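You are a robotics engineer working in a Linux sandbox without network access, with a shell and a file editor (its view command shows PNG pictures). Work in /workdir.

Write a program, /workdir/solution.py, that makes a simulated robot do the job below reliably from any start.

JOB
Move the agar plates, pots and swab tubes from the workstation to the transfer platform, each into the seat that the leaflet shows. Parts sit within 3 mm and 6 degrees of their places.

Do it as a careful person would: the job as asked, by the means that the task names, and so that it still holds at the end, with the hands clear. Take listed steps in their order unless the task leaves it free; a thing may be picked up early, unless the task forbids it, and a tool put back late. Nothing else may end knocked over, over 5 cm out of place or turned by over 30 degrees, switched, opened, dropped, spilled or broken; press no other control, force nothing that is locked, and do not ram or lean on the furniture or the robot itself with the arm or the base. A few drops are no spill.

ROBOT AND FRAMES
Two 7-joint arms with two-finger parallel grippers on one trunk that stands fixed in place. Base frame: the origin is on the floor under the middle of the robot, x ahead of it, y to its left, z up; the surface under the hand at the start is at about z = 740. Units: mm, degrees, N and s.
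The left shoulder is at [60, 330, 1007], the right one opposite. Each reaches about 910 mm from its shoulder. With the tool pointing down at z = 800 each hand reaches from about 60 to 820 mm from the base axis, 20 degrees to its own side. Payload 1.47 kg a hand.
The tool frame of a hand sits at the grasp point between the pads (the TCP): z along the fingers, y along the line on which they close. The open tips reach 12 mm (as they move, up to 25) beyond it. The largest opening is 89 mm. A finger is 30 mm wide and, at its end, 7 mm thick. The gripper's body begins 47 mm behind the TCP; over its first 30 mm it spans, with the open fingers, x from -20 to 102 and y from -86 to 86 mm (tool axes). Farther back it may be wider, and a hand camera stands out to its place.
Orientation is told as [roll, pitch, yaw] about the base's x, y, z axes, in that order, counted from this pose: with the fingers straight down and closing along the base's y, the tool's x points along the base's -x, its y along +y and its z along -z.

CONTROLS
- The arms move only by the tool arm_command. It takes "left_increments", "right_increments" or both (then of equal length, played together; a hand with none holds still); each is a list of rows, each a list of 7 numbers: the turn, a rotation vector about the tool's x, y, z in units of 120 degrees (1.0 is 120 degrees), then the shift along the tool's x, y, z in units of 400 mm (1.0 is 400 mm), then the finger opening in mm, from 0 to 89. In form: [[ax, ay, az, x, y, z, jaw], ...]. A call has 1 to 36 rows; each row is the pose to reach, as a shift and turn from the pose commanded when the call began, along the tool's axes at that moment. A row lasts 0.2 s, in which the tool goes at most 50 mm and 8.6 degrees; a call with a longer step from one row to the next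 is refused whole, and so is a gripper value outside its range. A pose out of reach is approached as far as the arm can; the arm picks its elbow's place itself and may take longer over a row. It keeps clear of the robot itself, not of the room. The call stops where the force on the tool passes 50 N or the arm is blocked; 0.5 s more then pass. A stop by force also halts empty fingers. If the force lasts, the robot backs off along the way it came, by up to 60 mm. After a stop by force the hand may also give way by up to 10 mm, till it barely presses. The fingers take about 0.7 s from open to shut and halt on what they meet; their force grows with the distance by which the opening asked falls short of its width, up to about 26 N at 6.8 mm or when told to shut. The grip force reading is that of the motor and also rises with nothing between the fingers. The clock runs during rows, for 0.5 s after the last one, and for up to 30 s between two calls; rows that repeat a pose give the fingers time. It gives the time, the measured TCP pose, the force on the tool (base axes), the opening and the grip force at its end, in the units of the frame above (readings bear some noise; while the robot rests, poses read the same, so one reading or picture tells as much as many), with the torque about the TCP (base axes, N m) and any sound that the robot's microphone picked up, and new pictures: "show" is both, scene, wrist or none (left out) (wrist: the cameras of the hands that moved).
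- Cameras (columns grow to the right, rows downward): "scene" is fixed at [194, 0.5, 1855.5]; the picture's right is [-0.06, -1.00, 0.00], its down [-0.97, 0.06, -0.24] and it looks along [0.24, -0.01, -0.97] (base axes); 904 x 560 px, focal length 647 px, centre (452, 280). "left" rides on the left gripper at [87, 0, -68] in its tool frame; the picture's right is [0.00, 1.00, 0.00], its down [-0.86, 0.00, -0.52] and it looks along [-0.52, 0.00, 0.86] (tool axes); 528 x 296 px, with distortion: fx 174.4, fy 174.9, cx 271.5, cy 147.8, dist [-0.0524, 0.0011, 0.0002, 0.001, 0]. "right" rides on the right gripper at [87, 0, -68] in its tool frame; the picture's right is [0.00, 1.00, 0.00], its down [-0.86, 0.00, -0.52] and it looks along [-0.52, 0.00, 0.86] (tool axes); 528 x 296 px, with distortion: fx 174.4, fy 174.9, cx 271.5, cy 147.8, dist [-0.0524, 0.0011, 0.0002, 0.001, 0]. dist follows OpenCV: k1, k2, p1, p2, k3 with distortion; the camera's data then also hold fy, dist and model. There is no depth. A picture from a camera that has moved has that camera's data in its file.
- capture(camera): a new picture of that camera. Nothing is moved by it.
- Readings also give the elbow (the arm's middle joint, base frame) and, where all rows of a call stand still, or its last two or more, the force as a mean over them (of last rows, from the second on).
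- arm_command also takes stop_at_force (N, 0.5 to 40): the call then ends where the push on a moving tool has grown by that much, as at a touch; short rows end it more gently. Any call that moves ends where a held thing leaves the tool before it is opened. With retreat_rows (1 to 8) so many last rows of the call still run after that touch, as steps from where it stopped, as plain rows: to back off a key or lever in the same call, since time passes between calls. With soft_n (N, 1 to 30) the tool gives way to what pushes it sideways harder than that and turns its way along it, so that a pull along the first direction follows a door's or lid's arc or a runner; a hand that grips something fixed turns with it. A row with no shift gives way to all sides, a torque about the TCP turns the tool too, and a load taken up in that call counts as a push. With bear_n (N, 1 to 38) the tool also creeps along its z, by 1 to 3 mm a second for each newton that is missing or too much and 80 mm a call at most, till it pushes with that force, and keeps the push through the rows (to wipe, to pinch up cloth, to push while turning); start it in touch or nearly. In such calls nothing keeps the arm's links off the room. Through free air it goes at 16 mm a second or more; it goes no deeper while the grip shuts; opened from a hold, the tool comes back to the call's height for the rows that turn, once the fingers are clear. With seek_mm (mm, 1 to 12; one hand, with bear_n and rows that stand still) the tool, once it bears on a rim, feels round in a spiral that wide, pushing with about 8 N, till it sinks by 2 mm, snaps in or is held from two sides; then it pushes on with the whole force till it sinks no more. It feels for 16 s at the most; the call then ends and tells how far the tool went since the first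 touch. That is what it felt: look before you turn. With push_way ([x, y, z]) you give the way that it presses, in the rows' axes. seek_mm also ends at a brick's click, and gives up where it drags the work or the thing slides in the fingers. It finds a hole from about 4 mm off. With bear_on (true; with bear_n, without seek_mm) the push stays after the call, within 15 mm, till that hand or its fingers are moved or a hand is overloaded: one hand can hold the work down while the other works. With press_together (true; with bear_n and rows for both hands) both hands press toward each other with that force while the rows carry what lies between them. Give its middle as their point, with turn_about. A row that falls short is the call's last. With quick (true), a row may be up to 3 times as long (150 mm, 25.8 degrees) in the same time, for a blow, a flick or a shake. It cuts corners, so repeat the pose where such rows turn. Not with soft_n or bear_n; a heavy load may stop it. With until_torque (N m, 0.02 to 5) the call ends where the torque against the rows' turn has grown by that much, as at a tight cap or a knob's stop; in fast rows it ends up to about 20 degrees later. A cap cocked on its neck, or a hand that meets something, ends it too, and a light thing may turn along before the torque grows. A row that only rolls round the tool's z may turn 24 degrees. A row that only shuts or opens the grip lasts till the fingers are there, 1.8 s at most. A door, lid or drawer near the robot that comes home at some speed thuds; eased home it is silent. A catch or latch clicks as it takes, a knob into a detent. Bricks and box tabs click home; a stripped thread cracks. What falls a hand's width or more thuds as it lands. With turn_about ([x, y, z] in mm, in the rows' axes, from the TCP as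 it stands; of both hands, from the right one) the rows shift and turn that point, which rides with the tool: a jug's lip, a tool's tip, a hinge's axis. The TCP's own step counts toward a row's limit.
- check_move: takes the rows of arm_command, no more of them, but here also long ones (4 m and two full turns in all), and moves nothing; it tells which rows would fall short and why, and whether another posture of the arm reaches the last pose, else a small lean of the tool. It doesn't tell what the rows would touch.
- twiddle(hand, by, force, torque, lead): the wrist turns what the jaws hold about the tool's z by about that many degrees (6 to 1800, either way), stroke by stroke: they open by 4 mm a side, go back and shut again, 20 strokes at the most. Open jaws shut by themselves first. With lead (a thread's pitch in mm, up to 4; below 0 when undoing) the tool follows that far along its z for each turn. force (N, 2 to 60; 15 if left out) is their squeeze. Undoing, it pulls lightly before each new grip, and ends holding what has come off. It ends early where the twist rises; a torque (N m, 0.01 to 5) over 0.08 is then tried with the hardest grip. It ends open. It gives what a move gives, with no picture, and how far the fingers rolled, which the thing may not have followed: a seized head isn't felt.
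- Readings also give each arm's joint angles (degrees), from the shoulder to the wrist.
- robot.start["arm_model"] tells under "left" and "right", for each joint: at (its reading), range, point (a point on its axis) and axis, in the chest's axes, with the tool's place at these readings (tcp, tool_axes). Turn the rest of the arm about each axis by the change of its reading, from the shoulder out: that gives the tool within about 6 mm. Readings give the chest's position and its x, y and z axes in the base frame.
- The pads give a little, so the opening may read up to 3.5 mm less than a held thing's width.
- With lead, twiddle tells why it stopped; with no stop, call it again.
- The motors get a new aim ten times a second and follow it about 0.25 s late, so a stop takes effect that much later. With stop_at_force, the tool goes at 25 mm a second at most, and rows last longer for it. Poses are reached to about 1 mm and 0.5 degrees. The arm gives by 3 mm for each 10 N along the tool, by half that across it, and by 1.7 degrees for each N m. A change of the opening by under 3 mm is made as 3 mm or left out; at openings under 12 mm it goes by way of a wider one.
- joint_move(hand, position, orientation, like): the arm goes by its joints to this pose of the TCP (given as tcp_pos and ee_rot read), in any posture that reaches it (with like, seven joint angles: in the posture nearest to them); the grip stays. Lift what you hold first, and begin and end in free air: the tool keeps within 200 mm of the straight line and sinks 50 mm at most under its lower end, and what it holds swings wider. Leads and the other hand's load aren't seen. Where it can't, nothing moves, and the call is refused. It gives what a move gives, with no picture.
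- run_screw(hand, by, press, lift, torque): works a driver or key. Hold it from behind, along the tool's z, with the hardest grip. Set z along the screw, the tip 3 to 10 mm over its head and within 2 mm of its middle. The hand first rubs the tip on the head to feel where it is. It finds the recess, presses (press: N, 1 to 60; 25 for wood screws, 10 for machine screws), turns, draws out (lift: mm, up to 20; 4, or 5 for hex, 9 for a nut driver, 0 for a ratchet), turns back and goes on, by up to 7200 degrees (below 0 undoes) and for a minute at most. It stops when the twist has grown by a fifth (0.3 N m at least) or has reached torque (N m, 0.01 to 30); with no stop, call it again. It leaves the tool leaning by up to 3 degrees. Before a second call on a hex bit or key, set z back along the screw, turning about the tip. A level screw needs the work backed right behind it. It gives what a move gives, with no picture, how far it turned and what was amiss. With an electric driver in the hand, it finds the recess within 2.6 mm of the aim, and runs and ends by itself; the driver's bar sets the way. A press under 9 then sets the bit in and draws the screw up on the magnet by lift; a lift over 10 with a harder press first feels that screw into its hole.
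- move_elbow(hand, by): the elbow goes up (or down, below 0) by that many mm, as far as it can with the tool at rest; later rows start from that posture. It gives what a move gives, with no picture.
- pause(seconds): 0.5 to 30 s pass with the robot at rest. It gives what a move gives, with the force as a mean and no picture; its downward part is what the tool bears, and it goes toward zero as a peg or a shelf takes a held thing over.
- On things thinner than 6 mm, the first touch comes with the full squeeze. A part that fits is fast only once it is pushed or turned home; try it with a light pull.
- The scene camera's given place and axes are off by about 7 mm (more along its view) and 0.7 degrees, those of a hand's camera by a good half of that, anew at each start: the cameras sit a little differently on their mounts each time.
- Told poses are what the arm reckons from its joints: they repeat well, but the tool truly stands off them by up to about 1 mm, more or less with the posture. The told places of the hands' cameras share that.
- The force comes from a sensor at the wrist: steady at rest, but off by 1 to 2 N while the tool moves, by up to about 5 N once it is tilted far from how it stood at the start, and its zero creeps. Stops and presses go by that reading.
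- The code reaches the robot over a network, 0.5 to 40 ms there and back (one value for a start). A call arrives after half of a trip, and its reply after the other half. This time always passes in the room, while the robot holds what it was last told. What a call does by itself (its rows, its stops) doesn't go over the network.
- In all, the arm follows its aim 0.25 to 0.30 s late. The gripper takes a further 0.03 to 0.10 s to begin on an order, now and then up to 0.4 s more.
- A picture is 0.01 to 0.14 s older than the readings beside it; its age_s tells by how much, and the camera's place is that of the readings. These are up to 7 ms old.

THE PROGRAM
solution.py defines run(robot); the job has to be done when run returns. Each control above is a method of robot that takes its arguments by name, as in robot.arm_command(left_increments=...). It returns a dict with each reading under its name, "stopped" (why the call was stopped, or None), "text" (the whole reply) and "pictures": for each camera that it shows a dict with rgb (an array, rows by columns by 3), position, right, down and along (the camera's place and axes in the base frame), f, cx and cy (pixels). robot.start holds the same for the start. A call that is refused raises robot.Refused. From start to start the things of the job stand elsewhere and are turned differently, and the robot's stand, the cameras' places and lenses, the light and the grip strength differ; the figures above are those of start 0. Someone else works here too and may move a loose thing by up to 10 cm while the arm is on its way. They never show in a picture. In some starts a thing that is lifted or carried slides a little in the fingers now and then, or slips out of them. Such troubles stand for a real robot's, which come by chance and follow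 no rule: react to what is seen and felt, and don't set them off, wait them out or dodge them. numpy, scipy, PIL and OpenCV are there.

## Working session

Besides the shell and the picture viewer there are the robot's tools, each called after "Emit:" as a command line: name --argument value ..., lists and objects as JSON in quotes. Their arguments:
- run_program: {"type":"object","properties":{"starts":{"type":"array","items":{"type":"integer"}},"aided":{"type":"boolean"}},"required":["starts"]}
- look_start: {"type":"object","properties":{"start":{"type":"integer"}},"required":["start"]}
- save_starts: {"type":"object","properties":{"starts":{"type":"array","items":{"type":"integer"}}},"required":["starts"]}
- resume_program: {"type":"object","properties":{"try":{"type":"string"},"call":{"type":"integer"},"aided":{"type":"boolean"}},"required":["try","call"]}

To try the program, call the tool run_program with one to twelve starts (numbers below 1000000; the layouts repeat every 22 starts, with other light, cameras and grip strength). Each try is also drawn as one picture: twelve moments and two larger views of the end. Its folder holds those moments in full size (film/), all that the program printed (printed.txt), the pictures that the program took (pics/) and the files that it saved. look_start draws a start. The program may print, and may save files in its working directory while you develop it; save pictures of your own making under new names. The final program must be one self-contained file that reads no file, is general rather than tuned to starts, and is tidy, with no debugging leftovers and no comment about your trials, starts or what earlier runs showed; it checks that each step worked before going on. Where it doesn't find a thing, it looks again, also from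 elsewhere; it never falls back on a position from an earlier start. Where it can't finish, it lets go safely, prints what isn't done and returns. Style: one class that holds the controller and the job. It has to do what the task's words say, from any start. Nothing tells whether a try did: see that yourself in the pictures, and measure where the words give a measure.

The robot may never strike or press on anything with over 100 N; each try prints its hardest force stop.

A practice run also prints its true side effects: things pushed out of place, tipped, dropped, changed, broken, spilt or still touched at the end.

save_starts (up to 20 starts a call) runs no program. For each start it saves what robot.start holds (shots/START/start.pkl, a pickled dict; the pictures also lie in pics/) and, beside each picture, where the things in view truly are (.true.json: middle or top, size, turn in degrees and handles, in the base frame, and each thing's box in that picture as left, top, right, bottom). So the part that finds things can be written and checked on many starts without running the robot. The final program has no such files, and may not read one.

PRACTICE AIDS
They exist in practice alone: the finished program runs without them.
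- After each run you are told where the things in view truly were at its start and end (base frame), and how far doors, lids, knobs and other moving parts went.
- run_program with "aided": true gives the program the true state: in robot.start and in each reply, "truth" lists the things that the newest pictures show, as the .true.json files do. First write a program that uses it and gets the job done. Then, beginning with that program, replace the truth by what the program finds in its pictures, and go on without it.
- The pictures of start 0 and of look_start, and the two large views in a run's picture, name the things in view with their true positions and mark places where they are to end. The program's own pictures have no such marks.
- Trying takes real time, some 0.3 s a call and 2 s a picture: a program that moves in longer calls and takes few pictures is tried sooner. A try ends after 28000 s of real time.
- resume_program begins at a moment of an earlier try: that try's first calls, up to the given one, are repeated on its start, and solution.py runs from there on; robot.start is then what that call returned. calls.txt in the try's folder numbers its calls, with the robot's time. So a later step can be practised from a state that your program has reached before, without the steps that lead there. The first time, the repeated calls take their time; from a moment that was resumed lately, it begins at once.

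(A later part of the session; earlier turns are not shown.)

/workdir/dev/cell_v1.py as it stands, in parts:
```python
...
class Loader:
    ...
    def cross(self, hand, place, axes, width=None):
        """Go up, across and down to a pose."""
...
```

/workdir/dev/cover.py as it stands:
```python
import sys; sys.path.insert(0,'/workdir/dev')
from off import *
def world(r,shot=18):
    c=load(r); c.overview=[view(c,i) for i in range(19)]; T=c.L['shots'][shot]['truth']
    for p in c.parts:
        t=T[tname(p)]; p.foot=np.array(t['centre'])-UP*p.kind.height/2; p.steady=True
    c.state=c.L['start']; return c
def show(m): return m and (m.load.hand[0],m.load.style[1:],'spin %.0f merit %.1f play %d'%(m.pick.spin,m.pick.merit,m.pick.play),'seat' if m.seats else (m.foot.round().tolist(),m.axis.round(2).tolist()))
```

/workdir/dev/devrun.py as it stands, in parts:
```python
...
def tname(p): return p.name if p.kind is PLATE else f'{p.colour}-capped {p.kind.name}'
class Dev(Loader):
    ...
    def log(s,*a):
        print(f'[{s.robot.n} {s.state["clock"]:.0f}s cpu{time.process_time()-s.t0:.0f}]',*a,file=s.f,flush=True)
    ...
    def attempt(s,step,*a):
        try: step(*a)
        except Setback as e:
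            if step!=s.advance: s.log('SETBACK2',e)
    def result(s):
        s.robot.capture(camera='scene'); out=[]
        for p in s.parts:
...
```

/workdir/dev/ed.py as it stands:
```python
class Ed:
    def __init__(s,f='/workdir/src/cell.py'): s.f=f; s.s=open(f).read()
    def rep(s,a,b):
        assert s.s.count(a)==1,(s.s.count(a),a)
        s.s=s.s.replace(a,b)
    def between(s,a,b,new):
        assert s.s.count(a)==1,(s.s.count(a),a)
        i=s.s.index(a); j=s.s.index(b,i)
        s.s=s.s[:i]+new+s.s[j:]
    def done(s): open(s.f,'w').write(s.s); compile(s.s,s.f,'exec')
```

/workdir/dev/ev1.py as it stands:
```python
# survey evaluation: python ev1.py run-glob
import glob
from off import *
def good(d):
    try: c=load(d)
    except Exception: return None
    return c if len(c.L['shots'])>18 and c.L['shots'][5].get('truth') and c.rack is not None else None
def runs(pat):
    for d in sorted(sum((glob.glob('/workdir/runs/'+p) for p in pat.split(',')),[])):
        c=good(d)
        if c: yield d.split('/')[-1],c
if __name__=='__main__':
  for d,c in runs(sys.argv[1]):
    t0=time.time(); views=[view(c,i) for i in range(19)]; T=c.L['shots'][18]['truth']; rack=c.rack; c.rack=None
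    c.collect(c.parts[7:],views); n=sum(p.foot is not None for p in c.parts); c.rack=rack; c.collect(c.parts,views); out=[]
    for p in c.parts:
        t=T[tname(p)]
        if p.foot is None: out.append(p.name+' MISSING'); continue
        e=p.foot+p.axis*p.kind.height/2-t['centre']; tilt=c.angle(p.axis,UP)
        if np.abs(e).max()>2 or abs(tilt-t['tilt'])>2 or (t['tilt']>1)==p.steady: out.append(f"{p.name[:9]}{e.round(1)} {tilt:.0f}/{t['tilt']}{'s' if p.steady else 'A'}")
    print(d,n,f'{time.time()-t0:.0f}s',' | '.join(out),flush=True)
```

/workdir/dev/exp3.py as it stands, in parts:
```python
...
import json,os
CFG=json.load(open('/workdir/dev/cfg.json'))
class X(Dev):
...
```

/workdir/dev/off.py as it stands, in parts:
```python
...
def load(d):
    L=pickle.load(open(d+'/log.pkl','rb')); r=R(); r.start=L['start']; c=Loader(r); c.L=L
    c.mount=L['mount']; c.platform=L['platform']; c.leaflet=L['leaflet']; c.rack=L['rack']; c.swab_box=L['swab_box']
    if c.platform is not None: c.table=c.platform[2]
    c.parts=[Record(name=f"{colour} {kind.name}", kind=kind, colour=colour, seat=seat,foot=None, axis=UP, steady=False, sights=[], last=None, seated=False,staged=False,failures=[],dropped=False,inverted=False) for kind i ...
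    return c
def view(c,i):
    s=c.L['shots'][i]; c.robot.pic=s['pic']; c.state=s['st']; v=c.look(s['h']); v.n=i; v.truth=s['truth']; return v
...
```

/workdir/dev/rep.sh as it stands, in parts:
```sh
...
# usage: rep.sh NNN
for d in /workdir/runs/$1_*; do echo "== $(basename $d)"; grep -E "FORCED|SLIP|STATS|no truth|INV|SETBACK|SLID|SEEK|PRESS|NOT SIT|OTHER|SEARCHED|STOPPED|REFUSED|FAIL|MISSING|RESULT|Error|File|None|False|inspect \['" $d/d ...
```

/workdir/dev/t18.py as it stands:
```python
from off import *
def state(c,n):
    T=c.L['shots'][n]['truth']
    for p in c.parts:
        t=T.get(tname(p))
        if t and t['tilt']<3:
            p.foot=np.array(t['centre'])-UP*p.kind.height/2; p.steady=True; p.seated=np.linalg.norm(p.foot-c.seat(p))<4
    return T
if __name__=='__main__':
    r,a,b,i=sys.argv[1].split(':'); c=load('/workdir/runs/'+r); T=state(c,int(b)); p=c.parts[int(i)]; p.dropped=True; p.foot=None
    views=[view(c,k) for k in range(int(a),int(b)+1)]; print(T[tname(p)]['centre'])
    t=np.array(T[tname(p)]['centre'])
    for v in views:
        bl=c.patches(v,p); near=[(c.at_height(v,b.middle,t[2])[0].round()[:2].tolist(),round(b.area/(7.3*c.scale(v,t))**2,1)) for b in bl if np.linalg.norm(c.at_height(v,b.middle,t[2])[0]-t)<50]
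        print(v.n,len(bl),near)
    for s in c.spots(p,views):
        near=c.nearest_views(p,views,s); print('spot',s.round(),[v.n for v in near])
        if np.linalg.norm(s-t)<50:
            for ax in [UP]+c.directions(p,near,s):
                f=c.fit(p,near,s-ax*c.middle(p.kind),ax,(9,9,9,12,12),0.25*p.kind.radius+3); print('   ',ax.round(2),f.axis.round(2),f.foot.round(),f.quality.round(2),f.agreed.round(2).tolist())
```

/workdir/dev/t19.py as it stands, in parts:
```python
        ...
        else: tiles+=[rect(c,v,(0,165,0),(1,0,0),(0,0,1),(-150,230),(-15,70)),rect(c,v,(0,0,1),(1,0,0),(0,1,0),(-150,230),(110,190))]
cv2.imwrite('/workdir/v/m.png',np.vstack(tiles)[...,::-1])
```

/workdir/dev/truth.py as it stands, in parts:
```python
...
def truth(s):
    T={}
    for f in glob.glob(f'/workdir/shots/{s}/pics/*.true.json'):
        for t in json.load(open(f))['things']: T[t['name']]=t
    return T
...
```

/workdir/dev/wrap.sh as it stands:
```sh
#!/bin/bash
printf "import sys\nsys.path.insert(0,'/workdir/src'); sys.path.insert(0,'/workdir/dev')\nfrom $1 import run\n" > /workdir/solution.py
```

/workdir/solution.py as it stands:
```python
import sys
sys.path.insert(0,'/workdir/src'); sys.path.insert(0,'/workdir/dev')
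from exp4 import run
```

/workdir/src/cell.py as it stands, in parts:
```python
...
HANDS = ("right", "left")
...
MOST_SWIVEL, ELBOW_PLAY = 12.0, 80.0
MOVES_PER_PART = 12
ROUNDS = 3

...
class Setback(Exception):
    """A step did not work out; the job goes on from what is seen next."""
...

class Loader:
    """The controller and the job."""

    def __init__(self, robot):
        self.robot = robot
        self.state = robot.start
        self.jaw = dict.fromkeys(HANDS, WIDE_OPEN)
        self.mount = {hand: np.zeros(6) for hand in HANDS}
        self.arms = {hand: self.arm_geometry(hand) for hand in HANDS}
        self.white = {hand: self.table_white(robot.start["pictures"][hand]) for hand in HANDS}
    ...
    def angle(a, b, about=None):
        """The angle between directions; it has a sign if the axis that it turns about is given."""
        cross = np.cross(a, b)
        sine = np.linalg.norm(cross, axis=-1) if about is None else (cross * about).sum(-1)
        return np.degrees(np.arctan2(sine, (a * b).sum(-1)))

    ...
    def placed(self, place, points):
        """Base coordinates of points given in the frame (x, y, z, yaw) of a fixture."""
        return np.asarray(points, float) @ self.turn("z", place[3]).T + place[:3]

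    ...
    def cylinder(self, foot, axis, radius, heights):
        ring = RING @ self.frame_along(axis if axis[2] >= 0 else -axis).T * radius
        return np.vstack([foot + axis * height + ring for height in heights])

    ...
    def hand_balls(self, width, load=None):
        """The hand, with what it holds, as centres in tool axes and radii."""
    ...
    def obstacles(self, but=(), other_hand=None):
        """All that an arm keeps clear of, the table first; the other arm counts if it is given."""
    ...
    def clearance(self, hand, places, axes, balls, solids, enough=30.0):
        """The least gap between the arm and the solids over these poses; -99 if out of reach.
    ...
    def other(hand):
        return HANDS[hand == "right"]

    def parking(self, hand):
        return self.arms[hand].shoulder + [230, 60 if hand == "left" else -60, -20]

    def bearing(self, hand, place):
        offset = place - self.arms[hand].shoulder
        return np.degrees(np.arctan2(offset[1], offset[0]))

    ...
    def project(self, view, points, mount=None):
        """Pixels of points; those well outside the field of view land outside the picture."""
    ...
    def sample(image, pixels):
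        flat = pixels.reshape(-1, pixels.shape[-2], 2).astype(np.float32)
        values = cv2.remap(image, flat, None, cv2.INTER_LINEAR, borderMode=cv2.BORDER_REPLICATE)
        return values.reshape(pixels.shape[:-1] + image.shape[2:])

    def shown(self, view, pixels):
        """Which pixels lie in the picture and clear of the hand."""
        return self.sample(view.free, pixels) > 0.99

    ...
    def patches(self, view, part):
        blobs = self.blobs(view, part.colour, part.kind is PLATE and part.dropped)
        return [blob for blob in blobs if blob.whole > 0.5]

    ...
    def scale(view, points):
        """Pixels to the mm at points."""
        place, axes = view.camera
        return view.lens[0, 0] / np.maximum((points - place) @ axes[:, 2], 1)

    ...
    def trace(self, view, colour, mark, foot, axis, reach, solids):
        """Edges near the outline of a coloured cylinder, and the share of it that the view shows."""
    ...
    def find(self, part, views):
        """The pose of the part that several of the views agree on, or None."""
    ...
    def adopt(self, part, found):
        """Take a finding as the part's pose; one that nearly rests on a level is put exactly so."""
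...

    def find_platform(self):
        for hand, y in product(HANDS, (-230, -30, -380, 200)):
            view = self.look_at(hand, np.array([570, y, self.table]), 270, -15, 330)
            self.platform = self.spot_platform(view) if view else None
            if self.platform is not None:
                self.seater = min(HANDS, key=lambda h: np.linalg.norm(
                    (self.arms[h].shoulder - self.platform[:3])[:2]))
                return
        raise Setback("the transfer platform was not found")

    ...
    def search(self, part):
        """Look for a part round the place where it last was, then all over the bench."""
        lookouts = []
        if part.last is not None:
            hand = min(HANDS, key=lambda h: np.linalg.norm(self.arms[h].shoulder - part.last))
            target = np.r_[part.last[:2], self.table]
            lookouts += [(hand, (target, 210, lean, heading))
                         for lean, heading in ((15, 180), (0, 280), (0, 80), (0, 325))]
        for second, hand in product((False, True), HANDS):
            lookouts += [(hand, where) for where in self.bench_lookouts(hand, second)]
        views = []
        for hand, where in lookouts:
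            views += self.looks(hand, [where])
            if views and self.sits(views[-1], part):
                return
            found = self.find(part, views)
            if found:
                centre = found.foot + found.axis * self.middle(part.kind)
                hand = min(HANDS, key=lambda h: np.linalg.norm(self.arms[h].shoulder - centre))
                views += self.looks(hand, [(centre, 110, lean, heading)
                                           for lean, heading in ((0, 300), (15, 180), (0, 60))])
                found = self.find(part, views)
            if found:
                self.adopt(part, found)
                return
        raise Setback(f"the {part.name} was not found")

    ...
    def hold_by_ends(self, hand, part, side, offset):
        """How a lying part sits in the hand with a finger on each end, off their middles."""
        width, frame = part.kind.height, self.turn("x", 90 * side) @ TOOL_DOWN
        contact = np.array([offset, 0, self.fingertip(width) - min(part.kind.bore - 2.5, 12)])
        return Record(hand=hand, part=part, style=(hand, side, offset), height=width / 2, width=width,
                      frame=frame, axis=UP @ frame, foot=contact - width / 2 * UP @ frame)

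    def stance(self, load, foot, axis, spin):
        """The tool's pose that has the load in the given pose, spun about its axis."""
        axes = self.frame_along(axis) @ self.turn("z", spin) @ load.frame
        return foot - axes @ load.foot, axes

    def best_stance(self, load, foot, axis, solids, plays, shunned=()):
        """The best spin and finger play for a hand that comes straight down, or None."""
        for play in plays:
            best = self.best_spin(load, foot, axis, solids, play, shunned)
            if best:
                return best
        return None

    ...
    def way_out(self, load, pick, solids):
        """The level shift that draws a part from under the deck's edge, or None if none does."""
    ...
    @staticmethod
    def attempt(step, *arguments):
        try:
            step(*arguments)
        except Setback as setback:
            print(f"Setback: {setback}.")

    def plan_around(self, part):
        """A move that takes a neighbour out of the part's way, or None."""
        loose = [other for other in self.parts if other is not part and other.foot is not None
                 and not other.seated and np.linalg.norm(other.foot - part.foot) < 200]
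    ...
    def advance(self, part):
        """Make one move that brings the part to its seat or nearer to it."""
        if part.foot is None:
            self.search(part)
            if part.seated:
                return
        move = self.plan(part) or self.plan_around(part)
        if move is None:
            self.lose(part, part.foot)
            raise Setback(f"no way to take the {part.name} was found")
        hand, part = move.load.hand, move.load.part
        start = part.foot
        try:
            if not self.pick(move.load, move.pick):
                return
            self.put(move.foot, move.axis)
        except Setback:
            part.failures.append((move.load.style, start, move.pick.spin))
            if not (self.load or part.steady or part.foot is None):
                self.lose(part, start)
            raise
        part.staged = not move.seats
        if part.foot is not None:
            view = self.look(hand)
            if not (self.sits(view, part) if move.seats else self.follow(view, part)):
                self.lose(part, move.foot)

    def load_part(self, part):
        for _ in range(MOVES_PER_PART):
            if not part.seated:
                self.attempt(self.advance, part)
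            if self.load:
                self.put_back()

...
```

```bash
cd /workdir/dev; cat > t22.py <<'E'
from t18 import *
from cover import show
c=load('/workdir/runs/022_start66'); c.overview=[view(c,k) for k in range(19)]; T=state(c,124); p=c.parts[8]; p.foot=None; p.dropped=True
c.adopt(p,c.find(p,[view(c,k) for k in range(117,125)]))
for off,h,side in product((0,9,-9),HANDS,(1,-1)):
    l=c.hold_by_ends(h,p,side,off); so=c.obstacles([p.name],c.parking(c.other(h))); s=c.best_stance(l,p.foot,p.axis,so,(18,9))
    out=[]
    sp=np.degrees(np.arctan2(p.axis[1],p.axis[0]))+np.arange(0,360,10)
    for x in sp:
        pl,ax=c.stance(l,p.foot,p.axis,x)
        if ax[2,2]<-0.5:
            b=c.hand_balls(89); g=[c.clearance(h,pl[None],ax[None],b,[q],9) for q in so]; out.append((int(c.angle(-ax[:,2],UP)),round(min(g),1),int(np.argmin(g))))
    print(off,h,side,s and (s.merit,c.way_out(l,s,so)),[(a,float(b),d) for a,b,d in out if b>-5])
E
python t22.py
```

```text
0 right 1 None [(10, -4.4, 13), (0, -2.4, 6), (10, -0.6, 6), (20, -1.8, 0), (30, -4.0, 0)]
0 right -1 None [(10, -1.9, 14), (0, -2.4, 6), (10, -0.6, 6), (20, -1.8, 0), (30, -4.0, 0)]
0 left 1 None [(10, -4.4, 13), (0, -2.4, 6), (10, -0.6, 6), (20, -1.8, 0), (30, -4.0, 0)]
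0 left -1 None [(10, -1.9, 14), (0, -2.4, 6), (10, -0.6, 6), (20, -1.8, 0), (30, -4.0, 0)]
9 right 1 None [(0, -2.9, 6), (10, -1.0, 0), (20, -4.9, 0)]
9 right -1 None [(0, -1.4, 14), (10, 1.0, 20), (20, 1.3, 0), (30, 0.5, 0)]
9 left 1 None [(0, -2.9, 6), (10, -1.0, 0), (20, -4.9, 0)]
9 left -1 None [(0, -1.4, 14), (10, 1.0, 20), (20, 1.3, 0), (30, 0.5, 0)]
-9 right 1 None [(0, -1.4, 14), (10, 1.0, 20), (20, 1.3, 0), (30, 0.5, 0), (40, -0.0, 0), (50, -0.4, 0)]
-9 right -1 None [(20, -3.5, 14), (10, -0.4, 6), (0, -2.9, 6), (10, -1.0, 0), (20, -4.9, 0)]
-9 left 1 None [(0, -1.4, 14), (10, 1.0, 20), (20, 1.3, 0), (30, 0.5, 0)]
-9 left -1 None [(20, -3.5, 14), (10, -0.4, 6), (0, -2.9, 6), (10, -1.0, 0), (20, -4.9, 0)]
```

```bash
cd /workdir/dev; cat > e4.py <<'E'
from ed import Ed
e=Ed()
e.rep('''class Loader:
''','''class Impasse(Setback):
    """A part was not found, or no way to take it."""


class Loader:
''')
e.rep('''    def find_platform(self):
''','''    def deck_lookouts(self):
        """Low viewpoints from which the camera sees under the edges of the deck."""
        lookouts = []
        for x, y, facing in ((-140, -110, 0), (-140, 0, 0), (-140, 110, 0), (40, 260, -90),
                             (40, -260, 90)):
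            target = self.placed(self.platform, (x, y, 0))
            heading = (self.platform[3] + facing - self.bearing(self.seater, target)) % 360
            lookouts.append((target, 50, 0, np.clip(heading, 30, 330)))
        return lookouts

    def find_platform(self):
''')
e.rep('''        """Look for a part round the place where it last was, then all over the bench."""
''','''        """Look for a part round where it last was, then under the deck and all over the bench."""
''')
e.rep('''        for second, hand in product((False, True), HANDS):
            lookouts +=''','''        lookouts += [(self.seater, where) for where in self.deck_lookouts()]
        for second, hand in product((False, True), HANDS):
            lookouts +=''')
e.rep('''raise Setback(f"the {part.name} was not found")''','''raise Impasse(f"the {part.name} was not found")''')
e.rep('''raise Setback(f"no way to take''','''raise Impasse(f"no way to take''')
e.rep('''    def attempt(step, *arguments):
        try:
            step(*arguments)
        except Setback as setback:
            print(f"Setback: {setback}.")
''','''    def attempt(step, *arguments):
        """Take a step. Gives the setback if there is one."""
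        try:
            step(*arguments)
        except Setback as setback:
            print(f"Setback: {setback}.")
            return setback
        return None
''')
e.rep('''        for _ in range(MOVES_PER_PART):
            if not part.seated:
                self.attempt(self.advance, part)
            if self.load:
''','''        impasses = 0
        for _ in range(MOVES_PER_PART):
            if part.seated or impasses == IMPASSES_PER_PART:
                return
            impasses += isinstance(self.attempt(self.advance, part), Impasse)
            if self.load:
''')
e.rep('''MOVES_PER_PART = 12
''','''MOVES_PER_PART, IMPASSES_PER_PART = 14, 3
''')
e.done()
for f in ('devrun.py','exp3.py'):
    d=Ed('/workdir/dev/'+f); d.rep('''            if step!=s.advance: s.log('SETBACK2',e)
''','''            if step!=s.advance: s.log('SETBACK2',e)
            return e
'''); d.done()
E
python e4.py; (timeout 570 python ev1.py '021_start6*' 2>&1 | cut -c1-200) & (timeout 570 python ev1.py '021_start7*,021_start5*' 2>&1 | cut -c1-200); wait
```

```text
021_start58 3 23s 
021_start70 3 28s 
021_start71 3 29s 
021_start72 3 26s 
021_start73 3 24s 
021_start74 3 25s 
021_start62 3 25s green pot[-0.3 -1.  -1. ] 5/7A
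021_start65 3 31s yellow ag[-0.2 -0.4 -1.2] 10/7A
021_start66 3 26s 
021_start67 3 27s yellow ag[ 1.5 -0.8 -1.7] 11/8A | red agar [ 0.4 -0.4 -0.8] 7/10A
021_start68 3 31s green pot[-0.4 -0.5 -0.6] 86/86s
021_start69 3 28s 
```

```bash
cd /workdir/dev; echo '{"p":[0.0,0.15,0.8],"n":1,"invert":[]}' > cfg.json; ./wrap.sh exp3
```

```text
(no output)
```

Emit:
run_program --starts '[75,76,77,78,79,80,81,82]' --aided true

```text
start 75: the program ran to its end; ended at 801 s after 545 calls; force stops 0; side effects: none; picture: runs/024_start75/film.png
truly, at the start (base frame, mm): brown agar plate middle [650.0, 153.0, 754.0], turned 101.0 degrees; red agar plate middle [727.0, 274.0, 754.0], turned 145.0 degrees; yellow agar plate middle [471.0, 282.0, 753.0], turned -65.0 degrees; purple agar plate middle [856.0, 129.0, 748.0], turned -1.0 degrees; green-capped pot middle [556.0, 192.0, 781.0], turned 74.0 degrees; orange-capped pot middle [707.0, -29.0, 775.0], turned 41.0 degrees; blue-capped pot middle [818.0, 203.0, 775.0], turned 84.0 degrees; pink-capped swab tube middle [729.0, 55.0, 788.0], turned -90.0 degrees; black-capped swab tube middle [729.0, 145.0, 788.0], turned -90.0 degrees; green-capped swab tube middle [729.0, 100.0, 788.0], turned -90.0 degrees
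truly, at the end (base frame, mm): brown agar plate middle [557.0, -67.0, 800.0], turned 101.0 degrees; red agar plate middle [557.0, -145.0, 800.0], turned 93.0 degrees; yellow agar plate middle [557.0, -223.0, 800.0], turned 118.0 degrees; purple agar plate middle [558.0, -301.0, 800.0], turned 179.0 degrees; green-capped pot middle [644.0, -59.0, 827.0], turned -148.0 degrees; orange-capped pot middle [644.0, -121.0, 827.0], turned 74.0 degrees; blue-capped pot middle [644.0, -184.0, 827.0], turned 14.0 degrees; pink-capped swab tube middle [644.0, -239.0, 834.0], turned -110.0 degrees; black-capped swab tube middle [644.0, -279.0, 834.0], turned -36.0 degrees; green-capped swab tube middle [645.0, -319.0, 834.0], turned -101.0 degrees
Done: all parts are in their seats.

start 76: the program ran to its end; ended at 1343 s after 890 calls; force stops 0; side effects: none; picture: runs/024_start76/film.png
truly, at the start (base frame, mm): brown agar plate middle [413.0, -154.0, 748.0], turned 113.0 degrees; red agar plate middle [649.0, 335.0, 748.0], turned 41.0 degrees; yellow agar plate middle [514.0, 253.0, 751.0], turned -63.0 degrees; purple agar plate middle [464.0, -36.0, 748.0], turned 0.0 degrees; green-capped pot middle [606.0, 157.0, 781.0], turned 130.0 degrees; orange-capped pot middle [751.0, -161.0, 775.0], turned 78.0 degrees; blue-capped pot middle [671.0, 36.0, 781.0], turned -137.0 degrees; pink-capped swab tube middle [779.0, 5.0, 788.0], turned -90.0 degrees; black-capped swab tube middle [779.0, 95.0, 788.0], turned -90.0 degrees; green-capped swab tube middle [779.0, 50.0, 788.0], turned -90.0 degrees
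truly, at the end (base frame, mm): brown agar plate middle [606.0, -118.0, 800.0], turned 114.0 degrees; red agar plate middle [606.0, -196.0, 800.0], turned -39.0 degrees; yellow agar plate middle [607.0, -274.0, 800.0], turned 144.0 degrees; purple agar plate middle [606.0, -352.0, 800.0], turned -39.0 degrees; green-capped pot middle [694.0, -108.0, 827.0], turned 140.0 degrees; orange-capped pot middle [694.0, -171.0, 827.0], turned 128.0 degrees; blue-capped pot middle [694.0, -234.0, 827.0], turned -157.0 degrees; pink-capped swab tube middle [693.0, -290.0, 834.0], turned 50.0 degrees; black-capped swab tube middle [872.0, 81.0, 747.0], turned -56.0 degrees; green-capped swab tube middle [694.0, -371.0, 834.0], turned 112.0 degrees
Not done: not in their seats are black swab tube.

start 77: the program ran to its end; ended at 742 s after 518 calls; force stops 0; side effects: none; picture: runs/024_start77/film.png
truly, at the start (base frame, mm): brown agar plate middle [527.0, 30.0, 754.0], turned -45.0 degrees; red agar plate middle [676.0, 53.0, 754.0], turned 15.0 degrees; yellow agar plate middle [504.0, 129.0, 751.0], turned 11.0 degrees; purple agar plate middle [671.0, 287.0, 748.0], turned -10.0 degrees; green-capped pot middle [484.0, -176.0, 775.0], turned -135.0 degrees; orange-capped pot middle [763.0, 248.0, 775.0], turned -93.0 degrees; blue-capped pot middle [523.0, 275.0, 775.0], turned 53.0 degrees; pink-capped swab tube middle [779.0, -45.0, 788.0], turned -90.0 degrees; black-capped swab tube middle [779.0, 45.0, 788.0], turned -90.0 degrees; green-capped swab tube middle [779.0, 0.0, 788.0], turned -90.0 degrees
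truly, at the end (base frame, mm): brown agar plate middle [607.0, -167.0, 800.0], turned -152.0 degrees; red agar plate middle [606.0, -245.0, 800.0], turned 16.0 degrees; yellow agar plate middle [607.0, -323.0, 800.0], turned -86.0 degrees; purple agar plate middle [608.0, -402.0, 800.0], turned -129.0 degrees; green-capped pot middle [693.0, -158.0, 827.0], turned -145.0 degrees; orange-capped pot middle [693.0, -223.0, 827.0], turned -173.0 degrees; blue-capped pot middle [694.0, -284.0, 827.0], turned 3.0 degrees; pink-capped swab tube middle [694.0, -339.0, 834.0], turned -102.0 degrees; black-capped swab tube middle [694.0, -379.0, 834.0], turned -130.0 degrees; green-capped swab tube middle [695.0, -420.0, 834.0], turned -120.0 degrees
Done: all parts are in their seats.

start 78: the program ran to its end; ended at 843 s after 583 calls; force stops 0; side effects: none; picture: runs/024_start78/film.png
truly, at the start (base frame, mm): brown agar plate middle [342.0, -72.0, 748.0], turned -39.0 degrees; red agar plate middle [585.0, 20.0, 754.0], turned -6.0 degrees; yellow agar plate middle [596.0, 253.0, 752.0], turned -88.0 degrees; purple agar plate middle [461.0, 114.0, 752.0], turned 99.0 degrees; green-capped pot middle [900.0, 128.0, 775.0], turned -65.0 degrees; orange-capped pot middle [671.0, 80.0, 781.0], turned 164.0 degrees; blue-capped pot middle [745.0, 259.0, 775.0], turned -169.0 degrees; pink-capped swab tube middle [729.0, 5.0, 788.0], turned -90.0 degrees; black-capped swab tube middle [729.0, 95.0, 788.0], turned -90.0 degrees; green-capped swab tube middle [729.0, 50.0, 788.0], turned -90.0 degrees
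truly, at the end (base frame, mm): brown agar plate middle [556.0, -118.0, 800.0], turned -59.0 degrees; yellow agar plate middle [557.0, -273.0, 800.0], turned 97.0 degrees; purple agar plate middle [558.0, -351.0, 800.0], turned -20.0 degrees; green-capped pot middle [643.0, -109.0, 827.0], turned 125.0 degrees; orange-capped pot middle [644.0, -171.0, 827.0], turned -176.0 degrees; blue-capped pot middle [644.0, -235.0, 827.0], turned 101.0 degrees; pink-capped swab tube middle [645.0, -290.0, 834.0], turned -60.0 degrees; black-capped swab tube middle [644.0, -329.0, 834.0], turned -120.0 degrees; green-capped swab tube middle [644.0, -369.0, 834.0], turned -122.0 degrees
Done: all parts are in their seats.

start 79: the program ran to its end; ended at 932 s after 635 calls; force stops 0; side effects: none; picture: runs/024_start79/film.png
truly, at the start (base frame, mm): brown agar plate middle [331.0, 244.0, 748.0], turned 46.0 degrees; red agar plate middle [602.0, 107.0, 754.0], turned -99.0 degrees; yellow agar plate middle [382.0, -29.0, 748.0], turned -169.0 degrees; purple agar plate middle [881.0, 173.0, 748.0], turned 39.0 degrees; green-capped pot middle [593.0, 373.0, 775.0], turned 10.0 degrees; orange-capped pot middle [833.0, 65.0, 775.0], turned -171.0 degrees; blue-capped pot middle [581.0, 256.0, 781.0], turned 36.0 degrees; pink-capped swab tube middle [729.0, 55.0, 788.0], turned -90.0 degrees; black-capped swab tube middle [729.0, 145.0, 788.0], turned -90.0 degrees; green-capped swab tube middle [729.0, 100.0, 788.0], turned -90.0 degrees
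truly, at the end (base frame, mm): brown agar plate middle [556.0, -68.0, 800.0], turned -94.0 degrees; red agar plate middle [557.0, -146.0, 800.0], turned -59.0 degrees; yellow agar plate middle [557.0, -224.0, 800.0], turned 161.0 degrees; purple agar plate middle [556.0, -303.0, 800.0], turned -109.0 degrees; green-capped pot middle [645.0, -58.0, 827.0], turned -78.0 degrees; orange-capped pot middle [645.0, -122.0, 827.0], turned -132.0 degrees; blue-capped pot middle [644.0, -184.0, 827.0], turned -4.0 degrees; pink-capped swab tube middle [644.0, -239.0, 834.0], turned -110.0 degrees; black-capped swab tube middle [644.0, -280.0, 834.0], turned -15.0 degrees; green-capped swab tube middle [645.0, -320.0, 834.0], turned -110.0 degrees
Done: all parts are in their seats.

start 80: the program ran to its end; ended at 1161 s after 841 calls; force stops 0; side effects: none; picture: runs/024_start80/film.png
truly, at the start (base frame, mm): brown agar plate middle [550.0, 141.0, 754.0], turned 11.0 degrees; red agar plate middle [736.0, 49.0, 751.0], turned 161.0 degrees; yellow agar plate middle [757.0, 303.0, 754.0], turned -89.0 degrees; purple agar plate middle [393.0, 253.0, 748.0], turned 128.0 degrees; green-capped pot middle [625.0, 232.0, 781.0], turned -137.0 degrees; orange-capped pot middle [828.0, 191.0, 775.0], turned 31.0 degrees; blue-capped pot middle [517.0, 386.0, 775.0], turned 118.0 degrees; pink-capped swab tube middle [729.0, 105.0, 788.0], turned -90.0 degrees; black-capped swab tube middle [729.0, 195.0, 788.0], turned -90.0 degrees; green-capped swab tube middle [729.0, 150.0, 788.0], turned -90.0 degrees
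truly, at the end (base frame, mm): brown agar plate middle [556.0, -19.0, 800.0], turned -29.0 degrees; red agar plate middle [557.0, -97.0, 800.0], turned -136.0 degrees; yellow agar plate middle [556.0, -174.0, 800.0], turned 161.0 degrees; purple agar plate middle [557.0, -252.0, 800.0], turned 77.0 degrees; green-capped pot middle [644.0, -8.0, 827.0], turned -127.0 degrees; orange-capped pot middle [644.0, -73.0, 827.0], turned -150.0 degrees; blue-capped pot middle [643.0, -135.0, 827.0], turned 169.0 degrees; pink-capped swab tube middle [593.0, 51.0, 747.0], turned -91.0 degrees; black-capped swab tube middle [644.0, -231.0, 834.0], turned 156.0 degrees; green-capped swab tube middle [644.0, -270.0, 834.0], turned -10.0 degrees
Not done: not in their seats are pink swab tube.

start 81: the program ran to its end; ended at 1772 s after 1299 calls; force stops 0; side effects: none; picture: runs/024_start81/film.png
truly, at the start (base frame, mm): brown agar plate middle [494.0, -16.0, 754.0], turned -109.0 degrees; red agar plate middle [612.0, 93.0, 754.0], turned -81.0 degrees; yellow agar plate middle [341.0, -52.0, 748.0], turned -77.0 degrees; purple agar plate middle [335.0, 59.0, 748.0], turned 5.0 degrees; green-capped pot middle [880.0, 140.0, 775.0], turned 40.0 degrees; orange-capped pot middle [721.0, -146.0, 775.0], turned 80.0 degrees; blue-capped pot middle [691.0, 230.0, 781.0], turned 155.0 degrees; pink-capped swab tube middle [729.0, 5.0, 788.0], turned -90.0 degrees; black-capped swab tube middle [729.0, 95.0, 788.0], turned -90.0 degrees; green-capped swab tube middle [729.0, 50.0, 788.0], turned -90.0 degrees
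truly, at the end (base frame, mm): brown agar plate middle [556.0, -118.0, 800.0], turned -109.0 degrees; red agar plate middle [557.0, -197.0, 800.0], turned -97.0 degrees; yellow agar plate middle [557.0, -274.0, 800.0], turned -147.0 degrees; purple agar plate middle [556.0, -352.0, 800.0], turned -50.0 degrees; green-capped pot middle [643.0, -109.0, 827.0], turned -90.0 degrees; orange-capped pot middle [643.0, -171.0, 827.0], turned 70.0 degrees; blue-capped pot middle [644.0, -235.0, 827.0], turned -144.0 degrees; pink-capped swab tube middle [643.0, -290.0, 834.0], turned 57.0 degrees; black-capped swab tube middle [643.0, -330.0, 834.0], turned 125.0 degrees; green-capped swab tube middle [658.0, -68.0, 747.0], turned -82.0 degrees; leaflet middle [881.0, -193.0, 873.0], turned -90.0 degrees

start 82: the program ran to its end; ended at 1520 s after 979 calls; force stops 0; side effects: none; picture: runs/024_start82/film.png
truly, at the start (base frame, mm): brown agar plate middle [546.0, 100.0, 754.0], turned 102.0 degrees; red agar plate middle [537.0, 220.0, 754.0], turned -87.0 degrees; yellow agar plate middle [326.0, 89.0, 748.0], turned -16.0 degrees; purple agar plate middle [638.0, 207.0, 754.0], turned 71.0 degrees; green-capped pot middle [644.0, 97.0, 781.0], turned 76.0 degrees; orange-capped pot middle [699.0, -24.0, 775.0], turned -168.0 degrees; blue-capped pot middle [646.0, 353.0, 775.0], turned 73.0 degrees; pink-capped swab tube middle [729.0, 55.0, 788.0], turned -90.0 degrees; black-capped swab tube middle [729.0, 145.0, 788.0], turned -90.0 degrees; green-capped swab tube middle [729.0, 100.0, 788.0], turned -90.0 degrees
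truly, at the end (base frame, mm): brown agar plate middle [558.0, -67.0, 800.0], turned 76.0 degrees; red agar plate middle [558.0, -145.0, 800.0], turned -107.0 degrees; yellow agar plate middle [558.0, -224.0, 800.0], turned -55.0 degrees; purple agar plate middle [558.0, -301.0, 800.0], turned 121.0 degrees; green-capped pot middle [644.0, -58.0, 827.0], turned 81.0 degrees; orange-capped pot middle [644.0, -121.0, 827.0], turned -153.0 degrees; blue-capped pot middle [644.0, -184.0, 827.0], turned -6.0 degrees; pink-capped swab tube middle [644.0, -240.0, 834.0], turned -113.0 degrees; black-capped swab tube middle [644.0, -280.0, 834.0], turned 7.0 degrees; green-capped swab tube middle [644.0, -319.0, 834.0], turned 106.0 degrees
Done: all parts are in their seats.
```

```bash
cd /workdir; for d in runs/024_*; do echo "== $d $(grep -m1 'calib right' $d/dev.txt | grep -o 'True.\{16\}')"; grep -E "FORCED|SLIP|SEARCHED|SETBACK|PLAN.*None" $d/dev.txt | grep -v "SETBACK dropped\|slipped out" | sed -E 's/^\[([0-9]+) [^]]*\]/\1/; s/swab tube//g; s/ +/ /g' | cut -c1-120 | awk '!s[substr($0,5,28)]++' | head -14; done
```

```text
== runs/024_start75 True [ 557.3 -184.7 
109 PLAN purple agar plate [856. 129. 740.] None
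330 SLIP green pot from [555. 190. 822.] at [606. 65. 898.] t 3.0 stopped in row 5
366 SEARCHED 55 green pot: err [-0.1 -0.1 -0.2] tilt 86/86 steady n5 [641.0, 95.0, 765.0]
== runs/024_start76 True [ 606.  -233.8 
296 FORCED DROP green 5 9 [550. -69. 908.]
323 SEARCHED 52 green : err [-1.5 0.6 0.2] tilt 84/84 ASKEW n5 [645.0, -48.0, 751.0]
373 FORCED DROP black 2 10 [671. 32. 981.]
439 SEARCHED 64 black : err [-2.1 0.5 4.1] tilt 96/89 ASKEW n3 [872.0, 81.0, 747.0]
449 PLAN black [836. 57. 746.] None
449 PLAN pink [779. 5. 746.] None
449 SETBACK no way to take the black was found
490 SEARCHED 72 black : err [-0.3 -0.2 -0.4] tilt 89/89 steady n5 [872.0, 81.0, 747.0]
519 SEARCHED 77 black : err [ 0.1 -0.3 -0.4] tilt 89/89 steady n5 [872.0, 81.0, 747.0]
519 PLAN black [837. 57. 746.] None
539 FORCED DROP pink 4 7 [ 563. -297. 988.]
564 SEARCHED 84 pink : err [-0.5 0.9 -0.4] tilt 89/89 steady n5 [449.0, -381.0, 747.0]
650 SEARCHED 95 black : err [ 0.2 -0.3 -0.4] tilt 89/89 steady n5 [872.0, 81.0, 747.0]
694 SEARCHED 101 black : err [-0.2 -0.3 -0.4] tilt 89/89 steady n5 [872.0, 81.0, 747.0]
== runs/024_start77 True [ 607.5 -285.4 
360 FORCED DROP black 2 12 [663. -17. 890.]
402 SEARCHED 62 black : err [-0.1 -0.7 0.4] tilt 0/0 steady n5 [780.0, 46.0, 788.0]
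436 FORCED DROP pink 5 13 [ 565. -131. 938.]
461 SEARCHED 72 pink : err [ 1.1 -1. 0.2] tilt 82/84 ASKEW n5 [621.0, -94.0, 751.0]
== runs/024_start78 True [ 556.6 -234.3 
374 FORCED DROP green 2 14 [625. -9. 908.]
417 SEARCHED 60 green : err [ 0. -0.3 -0.1] tilt 0/0 steady n5 [729.0, 51.0, 788.0]
471 FORCED DROP pink 7 12 [ 436. -143. 939.]
494 SEARCHED 73 pink : err [-1. -0. 1.7] tilt 99/93 ASKEW n5 [508.0, -56.0, 750.0]
== runs/024_start79 True [ 556.9 -184.3 
343 FORCED DROP green pot 7 8 [ 469. -106. 916.]
372 SEARCHED 55 green pot: err [ 0.5 -0.1 0.4] tilt 0/0 steady n5 [428.0, -110.0, 775.0]
421 FORCED DROP black 3 7 [587. 42. 936.]
533 SEARCHED 79 black : err [ 0.4 0.2 -0.2] tilt 89/89 steady n5 [671.0, 90.0, 753.0]
== runs/024_start80 True [ 555.6 -134.5 
334 FORCED DROP orange pot 4 11 [462. -88. 908.]
364 SEARCHED 49 orange pot: err [-1.7 0.1 0.1] tilt 0/0 steady n5 [381.0, -32.0, 775.0]
464 FORCED DROP black 2 6 [ 569. -235. 937.]
492 SEARCHED 65 black : err [-1.3 -0.4 -0.9] tilt 0/0 steady n5 [533.0, -223.0, 839.0]
522 FORCED DROP pink 4 18 [555. -8. 983.]
557 SEARCHED 75 pink : err [-1.3 0.1 -0.5] tilt 89/89 steady n5 [593.0, 51.0, 747.0]
557 PLAN pink [634. 51. 746.] None
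557 SETBACK no way to take the pink was found
587 SEARCHED 80 pink : err [-0.8 -0.1 -0.5] tilt 89/89 steady n5 [593.0, 51.0, 747.0]
587 PLAN pink [635. 51. 746.] None
618 SEARCHED 85 pink : err [-0.7 -0.1 -0.5] tilt 89/89 steady n5 [593.0, 51.0, 747.0]
618 PLAN pink [635. 50. 746.] None
661 SEARCHED 92 pink : err [-0.6 -0.2 -0.5] tilt 89/89 steady n5 [593.0, 51.0, 747.0]
693 SEARCHED 97 pink : err [-0.6 -0.3 -0.5] tilt 89/89 steady n5 [593.0, 51.0, 747.0]
== runs/024_start81 True [ 556.  -236.  
311 FORCED DROP green 2 13 [591. -30. 939.]
337 SEARCHED 51 green : err [-0.4 -1.7 -0.4] tilt 89/89 steady n3 [650.0, -53.0, 747.0]
337 PLAN green [611. -37. 746.] None
337 PLAN pink [729. 4. 746.] None
337 PLAN black [729. 94. 746.] None
337 SETBACK no way to take the green was found
369 SEARCHED 56 green : err [-1. -1.5 -0.4] tilt 89/89 steady n3 [650.0, -53.0, 747.0]
369 PLAN green [610. -37. 746.] None
401 SEARCHED 61 green : err [-0.7 -1.4 -0.4] tilt 89/89 steady n3 [650.0, -53.0, 747.0]
401 PLAN green [611. -36. 746.] None
417 FORCED DROP black 12 14 [ 425. -225. 988.]
426 SEARCHED 65 black : err [-0.6 -0.6 -0.4] tilt 89/89 steady n2 [330.0, -195.0, 747.0]
505 FORCED DROP pink 4 12 [545. -89. 988.]
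608 SEARCHED 88 pink : err [-0.5 -0.3 -0.4] tilt 89/89 steady n5 [380.0, 178.0, 747.0]
== runs/024_start82 True [ 557.5 -184.  
299 FORCED DROP green 4 9 [555. -10. 939.]
342 SEARCHED 51 green : err [ 1.3 -0.1 1.4] tilt 89/89 ASKEW n5 [698.0, 62.0, 753.0]
421 FORCED DROP black 3 6 [587. 43. 937.]
598 SEARCHED 89 black : MISSING [640.0, 89.0, 753.0]
598 SETBACK the black was not found
651 SEARCHED 96 black : err [-110. -129.4 28.4] tilt 14/89 ASKEW n2 [640.0, 89.0, 753.0]
651 PLAN black [520. -40. 740.] None
651 SETBACK no way to take the black was found
705 SEARCHED 105 black : err [1.9 0.2 0.1] tilt 89/89 steady n5 [640.0, 89.0, 753.0]
720 SETBACK the black is not where it was
759 SEARCHED 111 black : err [ 1.4 -0.1 0.1] tilt 89/89 steady n5 [640.0, 89.0, 753.0]
844 SEARCHED 121 black : err [ 2. -0.2 0.1] tilt 89/89 steady n5 [640.0, 89.0, 753.0]
878 SEARCHED 127 black : err [2.1 0.3 0.1] tilt 89/89 steady n5 [640.0, 89.0, 753.0]
```

```bash
cd /workdir/dev; sed -n '/FORCED DROP black/,$p' ../runs/024_start82/dev.txt | grep -E "sight|PLAN|SEARCH|SETB" | sed 's/ cpu[0-9]*//; s/swab tube//g' | cut -c1-130 | sed -n '7,22p'; cat > t23.py <<'E'
from t18 import *
r,i=sys.argv[1].split(':'); c=load('/workdir/runs/'+r); p=c.parts[int(i)]; tiles=[]
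for k in map(int,sys.argv[2].split(',')):
    v=view(c,k); t=np.array(v.truth[tname(p)]['centre']); u=c.project(v,t[None])[0]; s=float(c.scale(v,t))
    half=max(14,60*s); M=np.array([[110/half,0,110-u[0]*110/half],[0,110/half,110-u[1]*110/half]])
    im=cv2.warpAffine((np.clip(v.image/1.3,0,1)**0.8*255).astype(np.uint8),M,(220,220),flags=cv2.INTER_CUBIC)
    for b in c.patches(v,p): cv2.polylines(im,[(b.outline@M[:,:2].T+M[:,2]).round().astype(np.int32)],True,(0,255,0),1)
    cv2.putText(im,str(k),(3,14),0,0.5,(255,0,0)); tiles.append(im)
while len(tiles)%5: tiles.append(0*tiles[0])
cv2.imwrite('/workdir/v/m.png',np.vstack([np.hstack(tiles[i:i+5]) for i in range(0,len(tiles),5)])[...,::-1])
E
python t23.py 024_start82:8 62,63,64,65,66,67,68,69,70,71,103,104,105,106,107
```

```text
[705 1138s]   SEARCHED 105 black : err [1.9 0.2 0.1] tilt 89/89 steady n5 [640.0, 89.0, 753.0]
[705 1138s] PLAN black  [679. 109. 752.] (('right', 60, (76, 15)), 'spin 28 merit 7.4 play 18', 'seat')
[720 1164s]   sight 106 black : MISSING
[720 1164s] SETBACK the black  is not where it was
[759 1212s]   SEARCHED 111 black : err [ 1.4 -0.1  0.1] tilt 89/89 steady n5 [640.0, 89.0, 753.0]
[759 1212s] PLAN black  [679. 109. 752.] (('right', 60, (76, 15)), 'spin 28 merit 3.4 play 18', 'seat')
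[774 1236s]   sight 112 black : MISSING
[774 1236s] SETBACK the black  is not where it was
[844 1337s]   SEARCHED 121 black : err [ 2.  -0.2  0.1] tilt 89/89 steady n5 [640.0, 89.0, 753.0]
[844 1337s] PLAN black  [680. 108. 752.] (('left', 90, (76, 15)), 'spin 27 merit 10.0 play 18', array([390., -71., 748.]))
[846 1346s]   sight 122 black : MISSING
[846 1346s] SETBACK the black  is not where it was
[878 1382s]   SEARCHED 127 black : err [2.1 0.3 0.1] tilt 89/89 steady n5 [640.0, 89.0, 753.0]
[878 1382s] PLAN black  [680. 109. 752.] (('left', 90, (76, 15)), 'spin 28 merit 6.0 play 18', array([390., -71., 748.]))
[880 1389s]   sight 128 black : err [2.1 0.3 0.1] tilt 89/89 steady n5
[882 1393s]   sight 129 black : err [2.  0.2 0.1] tilt 89/89 steady n5
```

View /workdir/v/m.png

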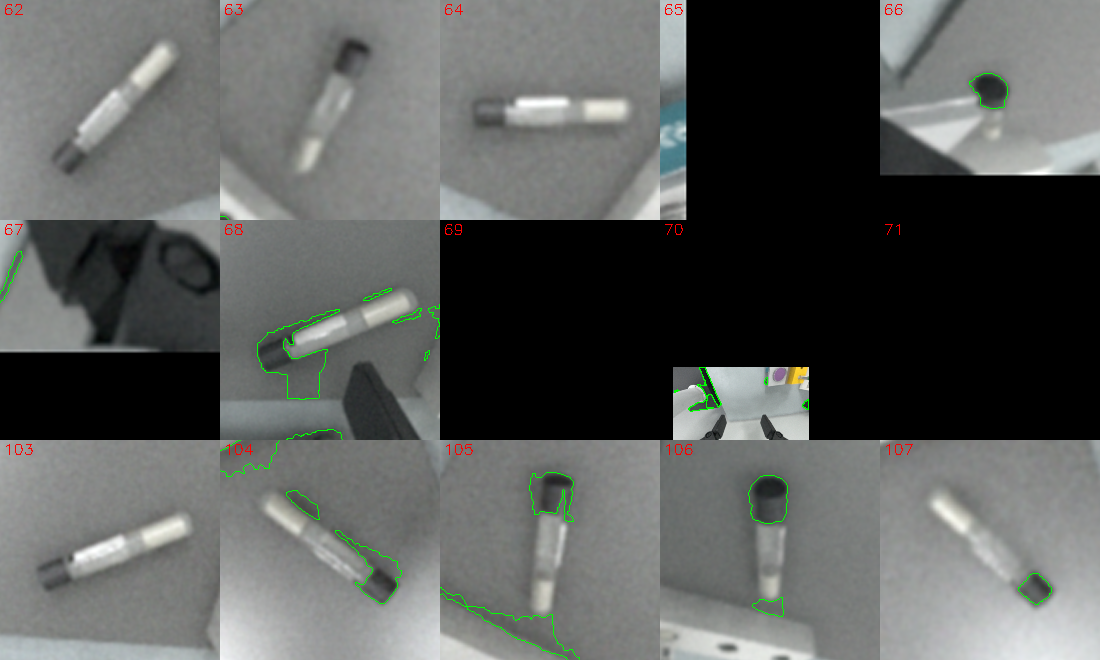

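```bash
cd /workdir/dev; cat > t24.py <<'E'
from t18 import *
c=load('/workdir/runs/024_start82'); T=state(c,105); p=c.parts[8]; p.foot=None
vs=[view(c,k) for k in range(97,106)]; c.adopt(p,c.find(p,vs)); tiles=[]
for k in (62,63,64,68,103,104,105,106,112,122):
    v=view(c,k); cen=p.foot+p.axis*75.5; u=c.project(v,cen[None]); val=v.image.max(2)
    closed=cv2.morphologyEx(np.minimum(val, 0.7), cv2.MORPH_CLOSE, np.ones((41, 41)))
    side=c.project(v,(cen+np.cross(UP,p.axis)*22)[None])
    f=c.fit(p,[v],p.foot,p.axis,(4,4,0,6,0),5)
    print(k,'cap',c.sample(val,u).round(2),'mat',c.sample(val,side).round(2),'closed',c.sample(closed,u).round(2),'r px',(7.3*c.scale(v,cen)).round(1),'q',f.quality.round(2),f.shown.round(2).ravel(),(f.foot-p.foot).round(1))
E
python t24.py
```

```text
62 cap [0.4] mat [0.51] closed [0.7] r px 5.1 q [0.56 0.7 ] [1. 1.] [ 1.  -1.2  0. ]
63 cap [0.33] mat [0.54] closed [0.68] r px 4.4 q [0.61 0.81] [1. 1.] [0.6 0.2 0. ]
64 cap [0.45] mat [0.52] closed [0.66] r px 4.9 q [0.49 0.87] [1. 1.] [-1.3  0.5  0. ]
68 cap [0.27] mat [0.36] closed [0.47] r px 9.5 q [0.33 0.77] [1. 1.] [ 0.2 -1.2  0. ]
103 cap [0.44] mat [0.53] closed [0.67] r px 6.5 q [0.58 0.78] [1. 1.] [ 0.3 -0.9  0. ]
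104 cap [0.29] mat [0.5] closed [0.7] r px 6.5 q [0.68 0.74] [1. 1.] [-0.2  0.2  0. ]
105 cap [0.31] mat [0.5] closed [0.57] r px 6.5 q [0.52 0.65] [1. 1.] [-0.1  0.   0. ]
106 cap [0.27] mat [0.46] closed [0.51] r px 8.0 q [0.44 0.61] [1. 1.] [-0.6 -0.4  0. ]
112 cap [0.28] mat [0.47] closed [0.53] r px 8.0 q [0.51 0.55] [1. 1.] [-1.1  1.   0. ]
122 cap [0.31] mat [0.5] closed [0.56] r px 6.6 q [0.47 0.55] [1. 1.] [ 0.6 -0.3  0. ]
```

```bash
cd /workdir/dev; cat > t25.py <<'E'
from t18 import *
c=load('/workdir/runs/024_start82'); T=state(c,105); p=c.parts[8]; p.foot=None
vs=[view(c,k) for k in range(97,106)]; c.adopt(p,c.find(p,vs)); tiles=[]
for k in (64,68,105,106,122):
    v=view(c,k); f=c.fit(p,[v],p.foot,p.axis,(4,4,0,6,0),5); cen=f.foot+f.axis*75.5; u=c.project(v,cen[None])[0]; half=22*float(c.scale(v,cen)); z=110/half
    M=np.array([[z,0,110-u[0]*z],[0,z,110-u[1]*z]]); im=cv2.warpAffine((np.clip(v.image/0.8,0,1)*255).astype(np.uint8),M,(220,220),flags=cv2.INTER_CUBIC)
    hull=cv2.convexHull((c.project(v,c.cylinder(f.foot,f.axis,7.3,(66,85)))@M[:,:2].T+M[:,2]).round().astype(np.int32)); cv2.polylines(im,[hull],True,(255,0,0),1)
    t=c.trace(v,'black',TUBE.mark,f.foot,f.axis,1,[])
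    for q in t.found@M[:,:2].T+M[:,2]: cv2.circle(im,tuple(q.round().astype(int).tolist()),2,(0,255,0),-1)
    tiles.append(im)
cv2.imwrite('/workdir/v/m.png',np.hstack(tiles)[...,::-1])
E
python t25.py
```

```text
(no output)
```

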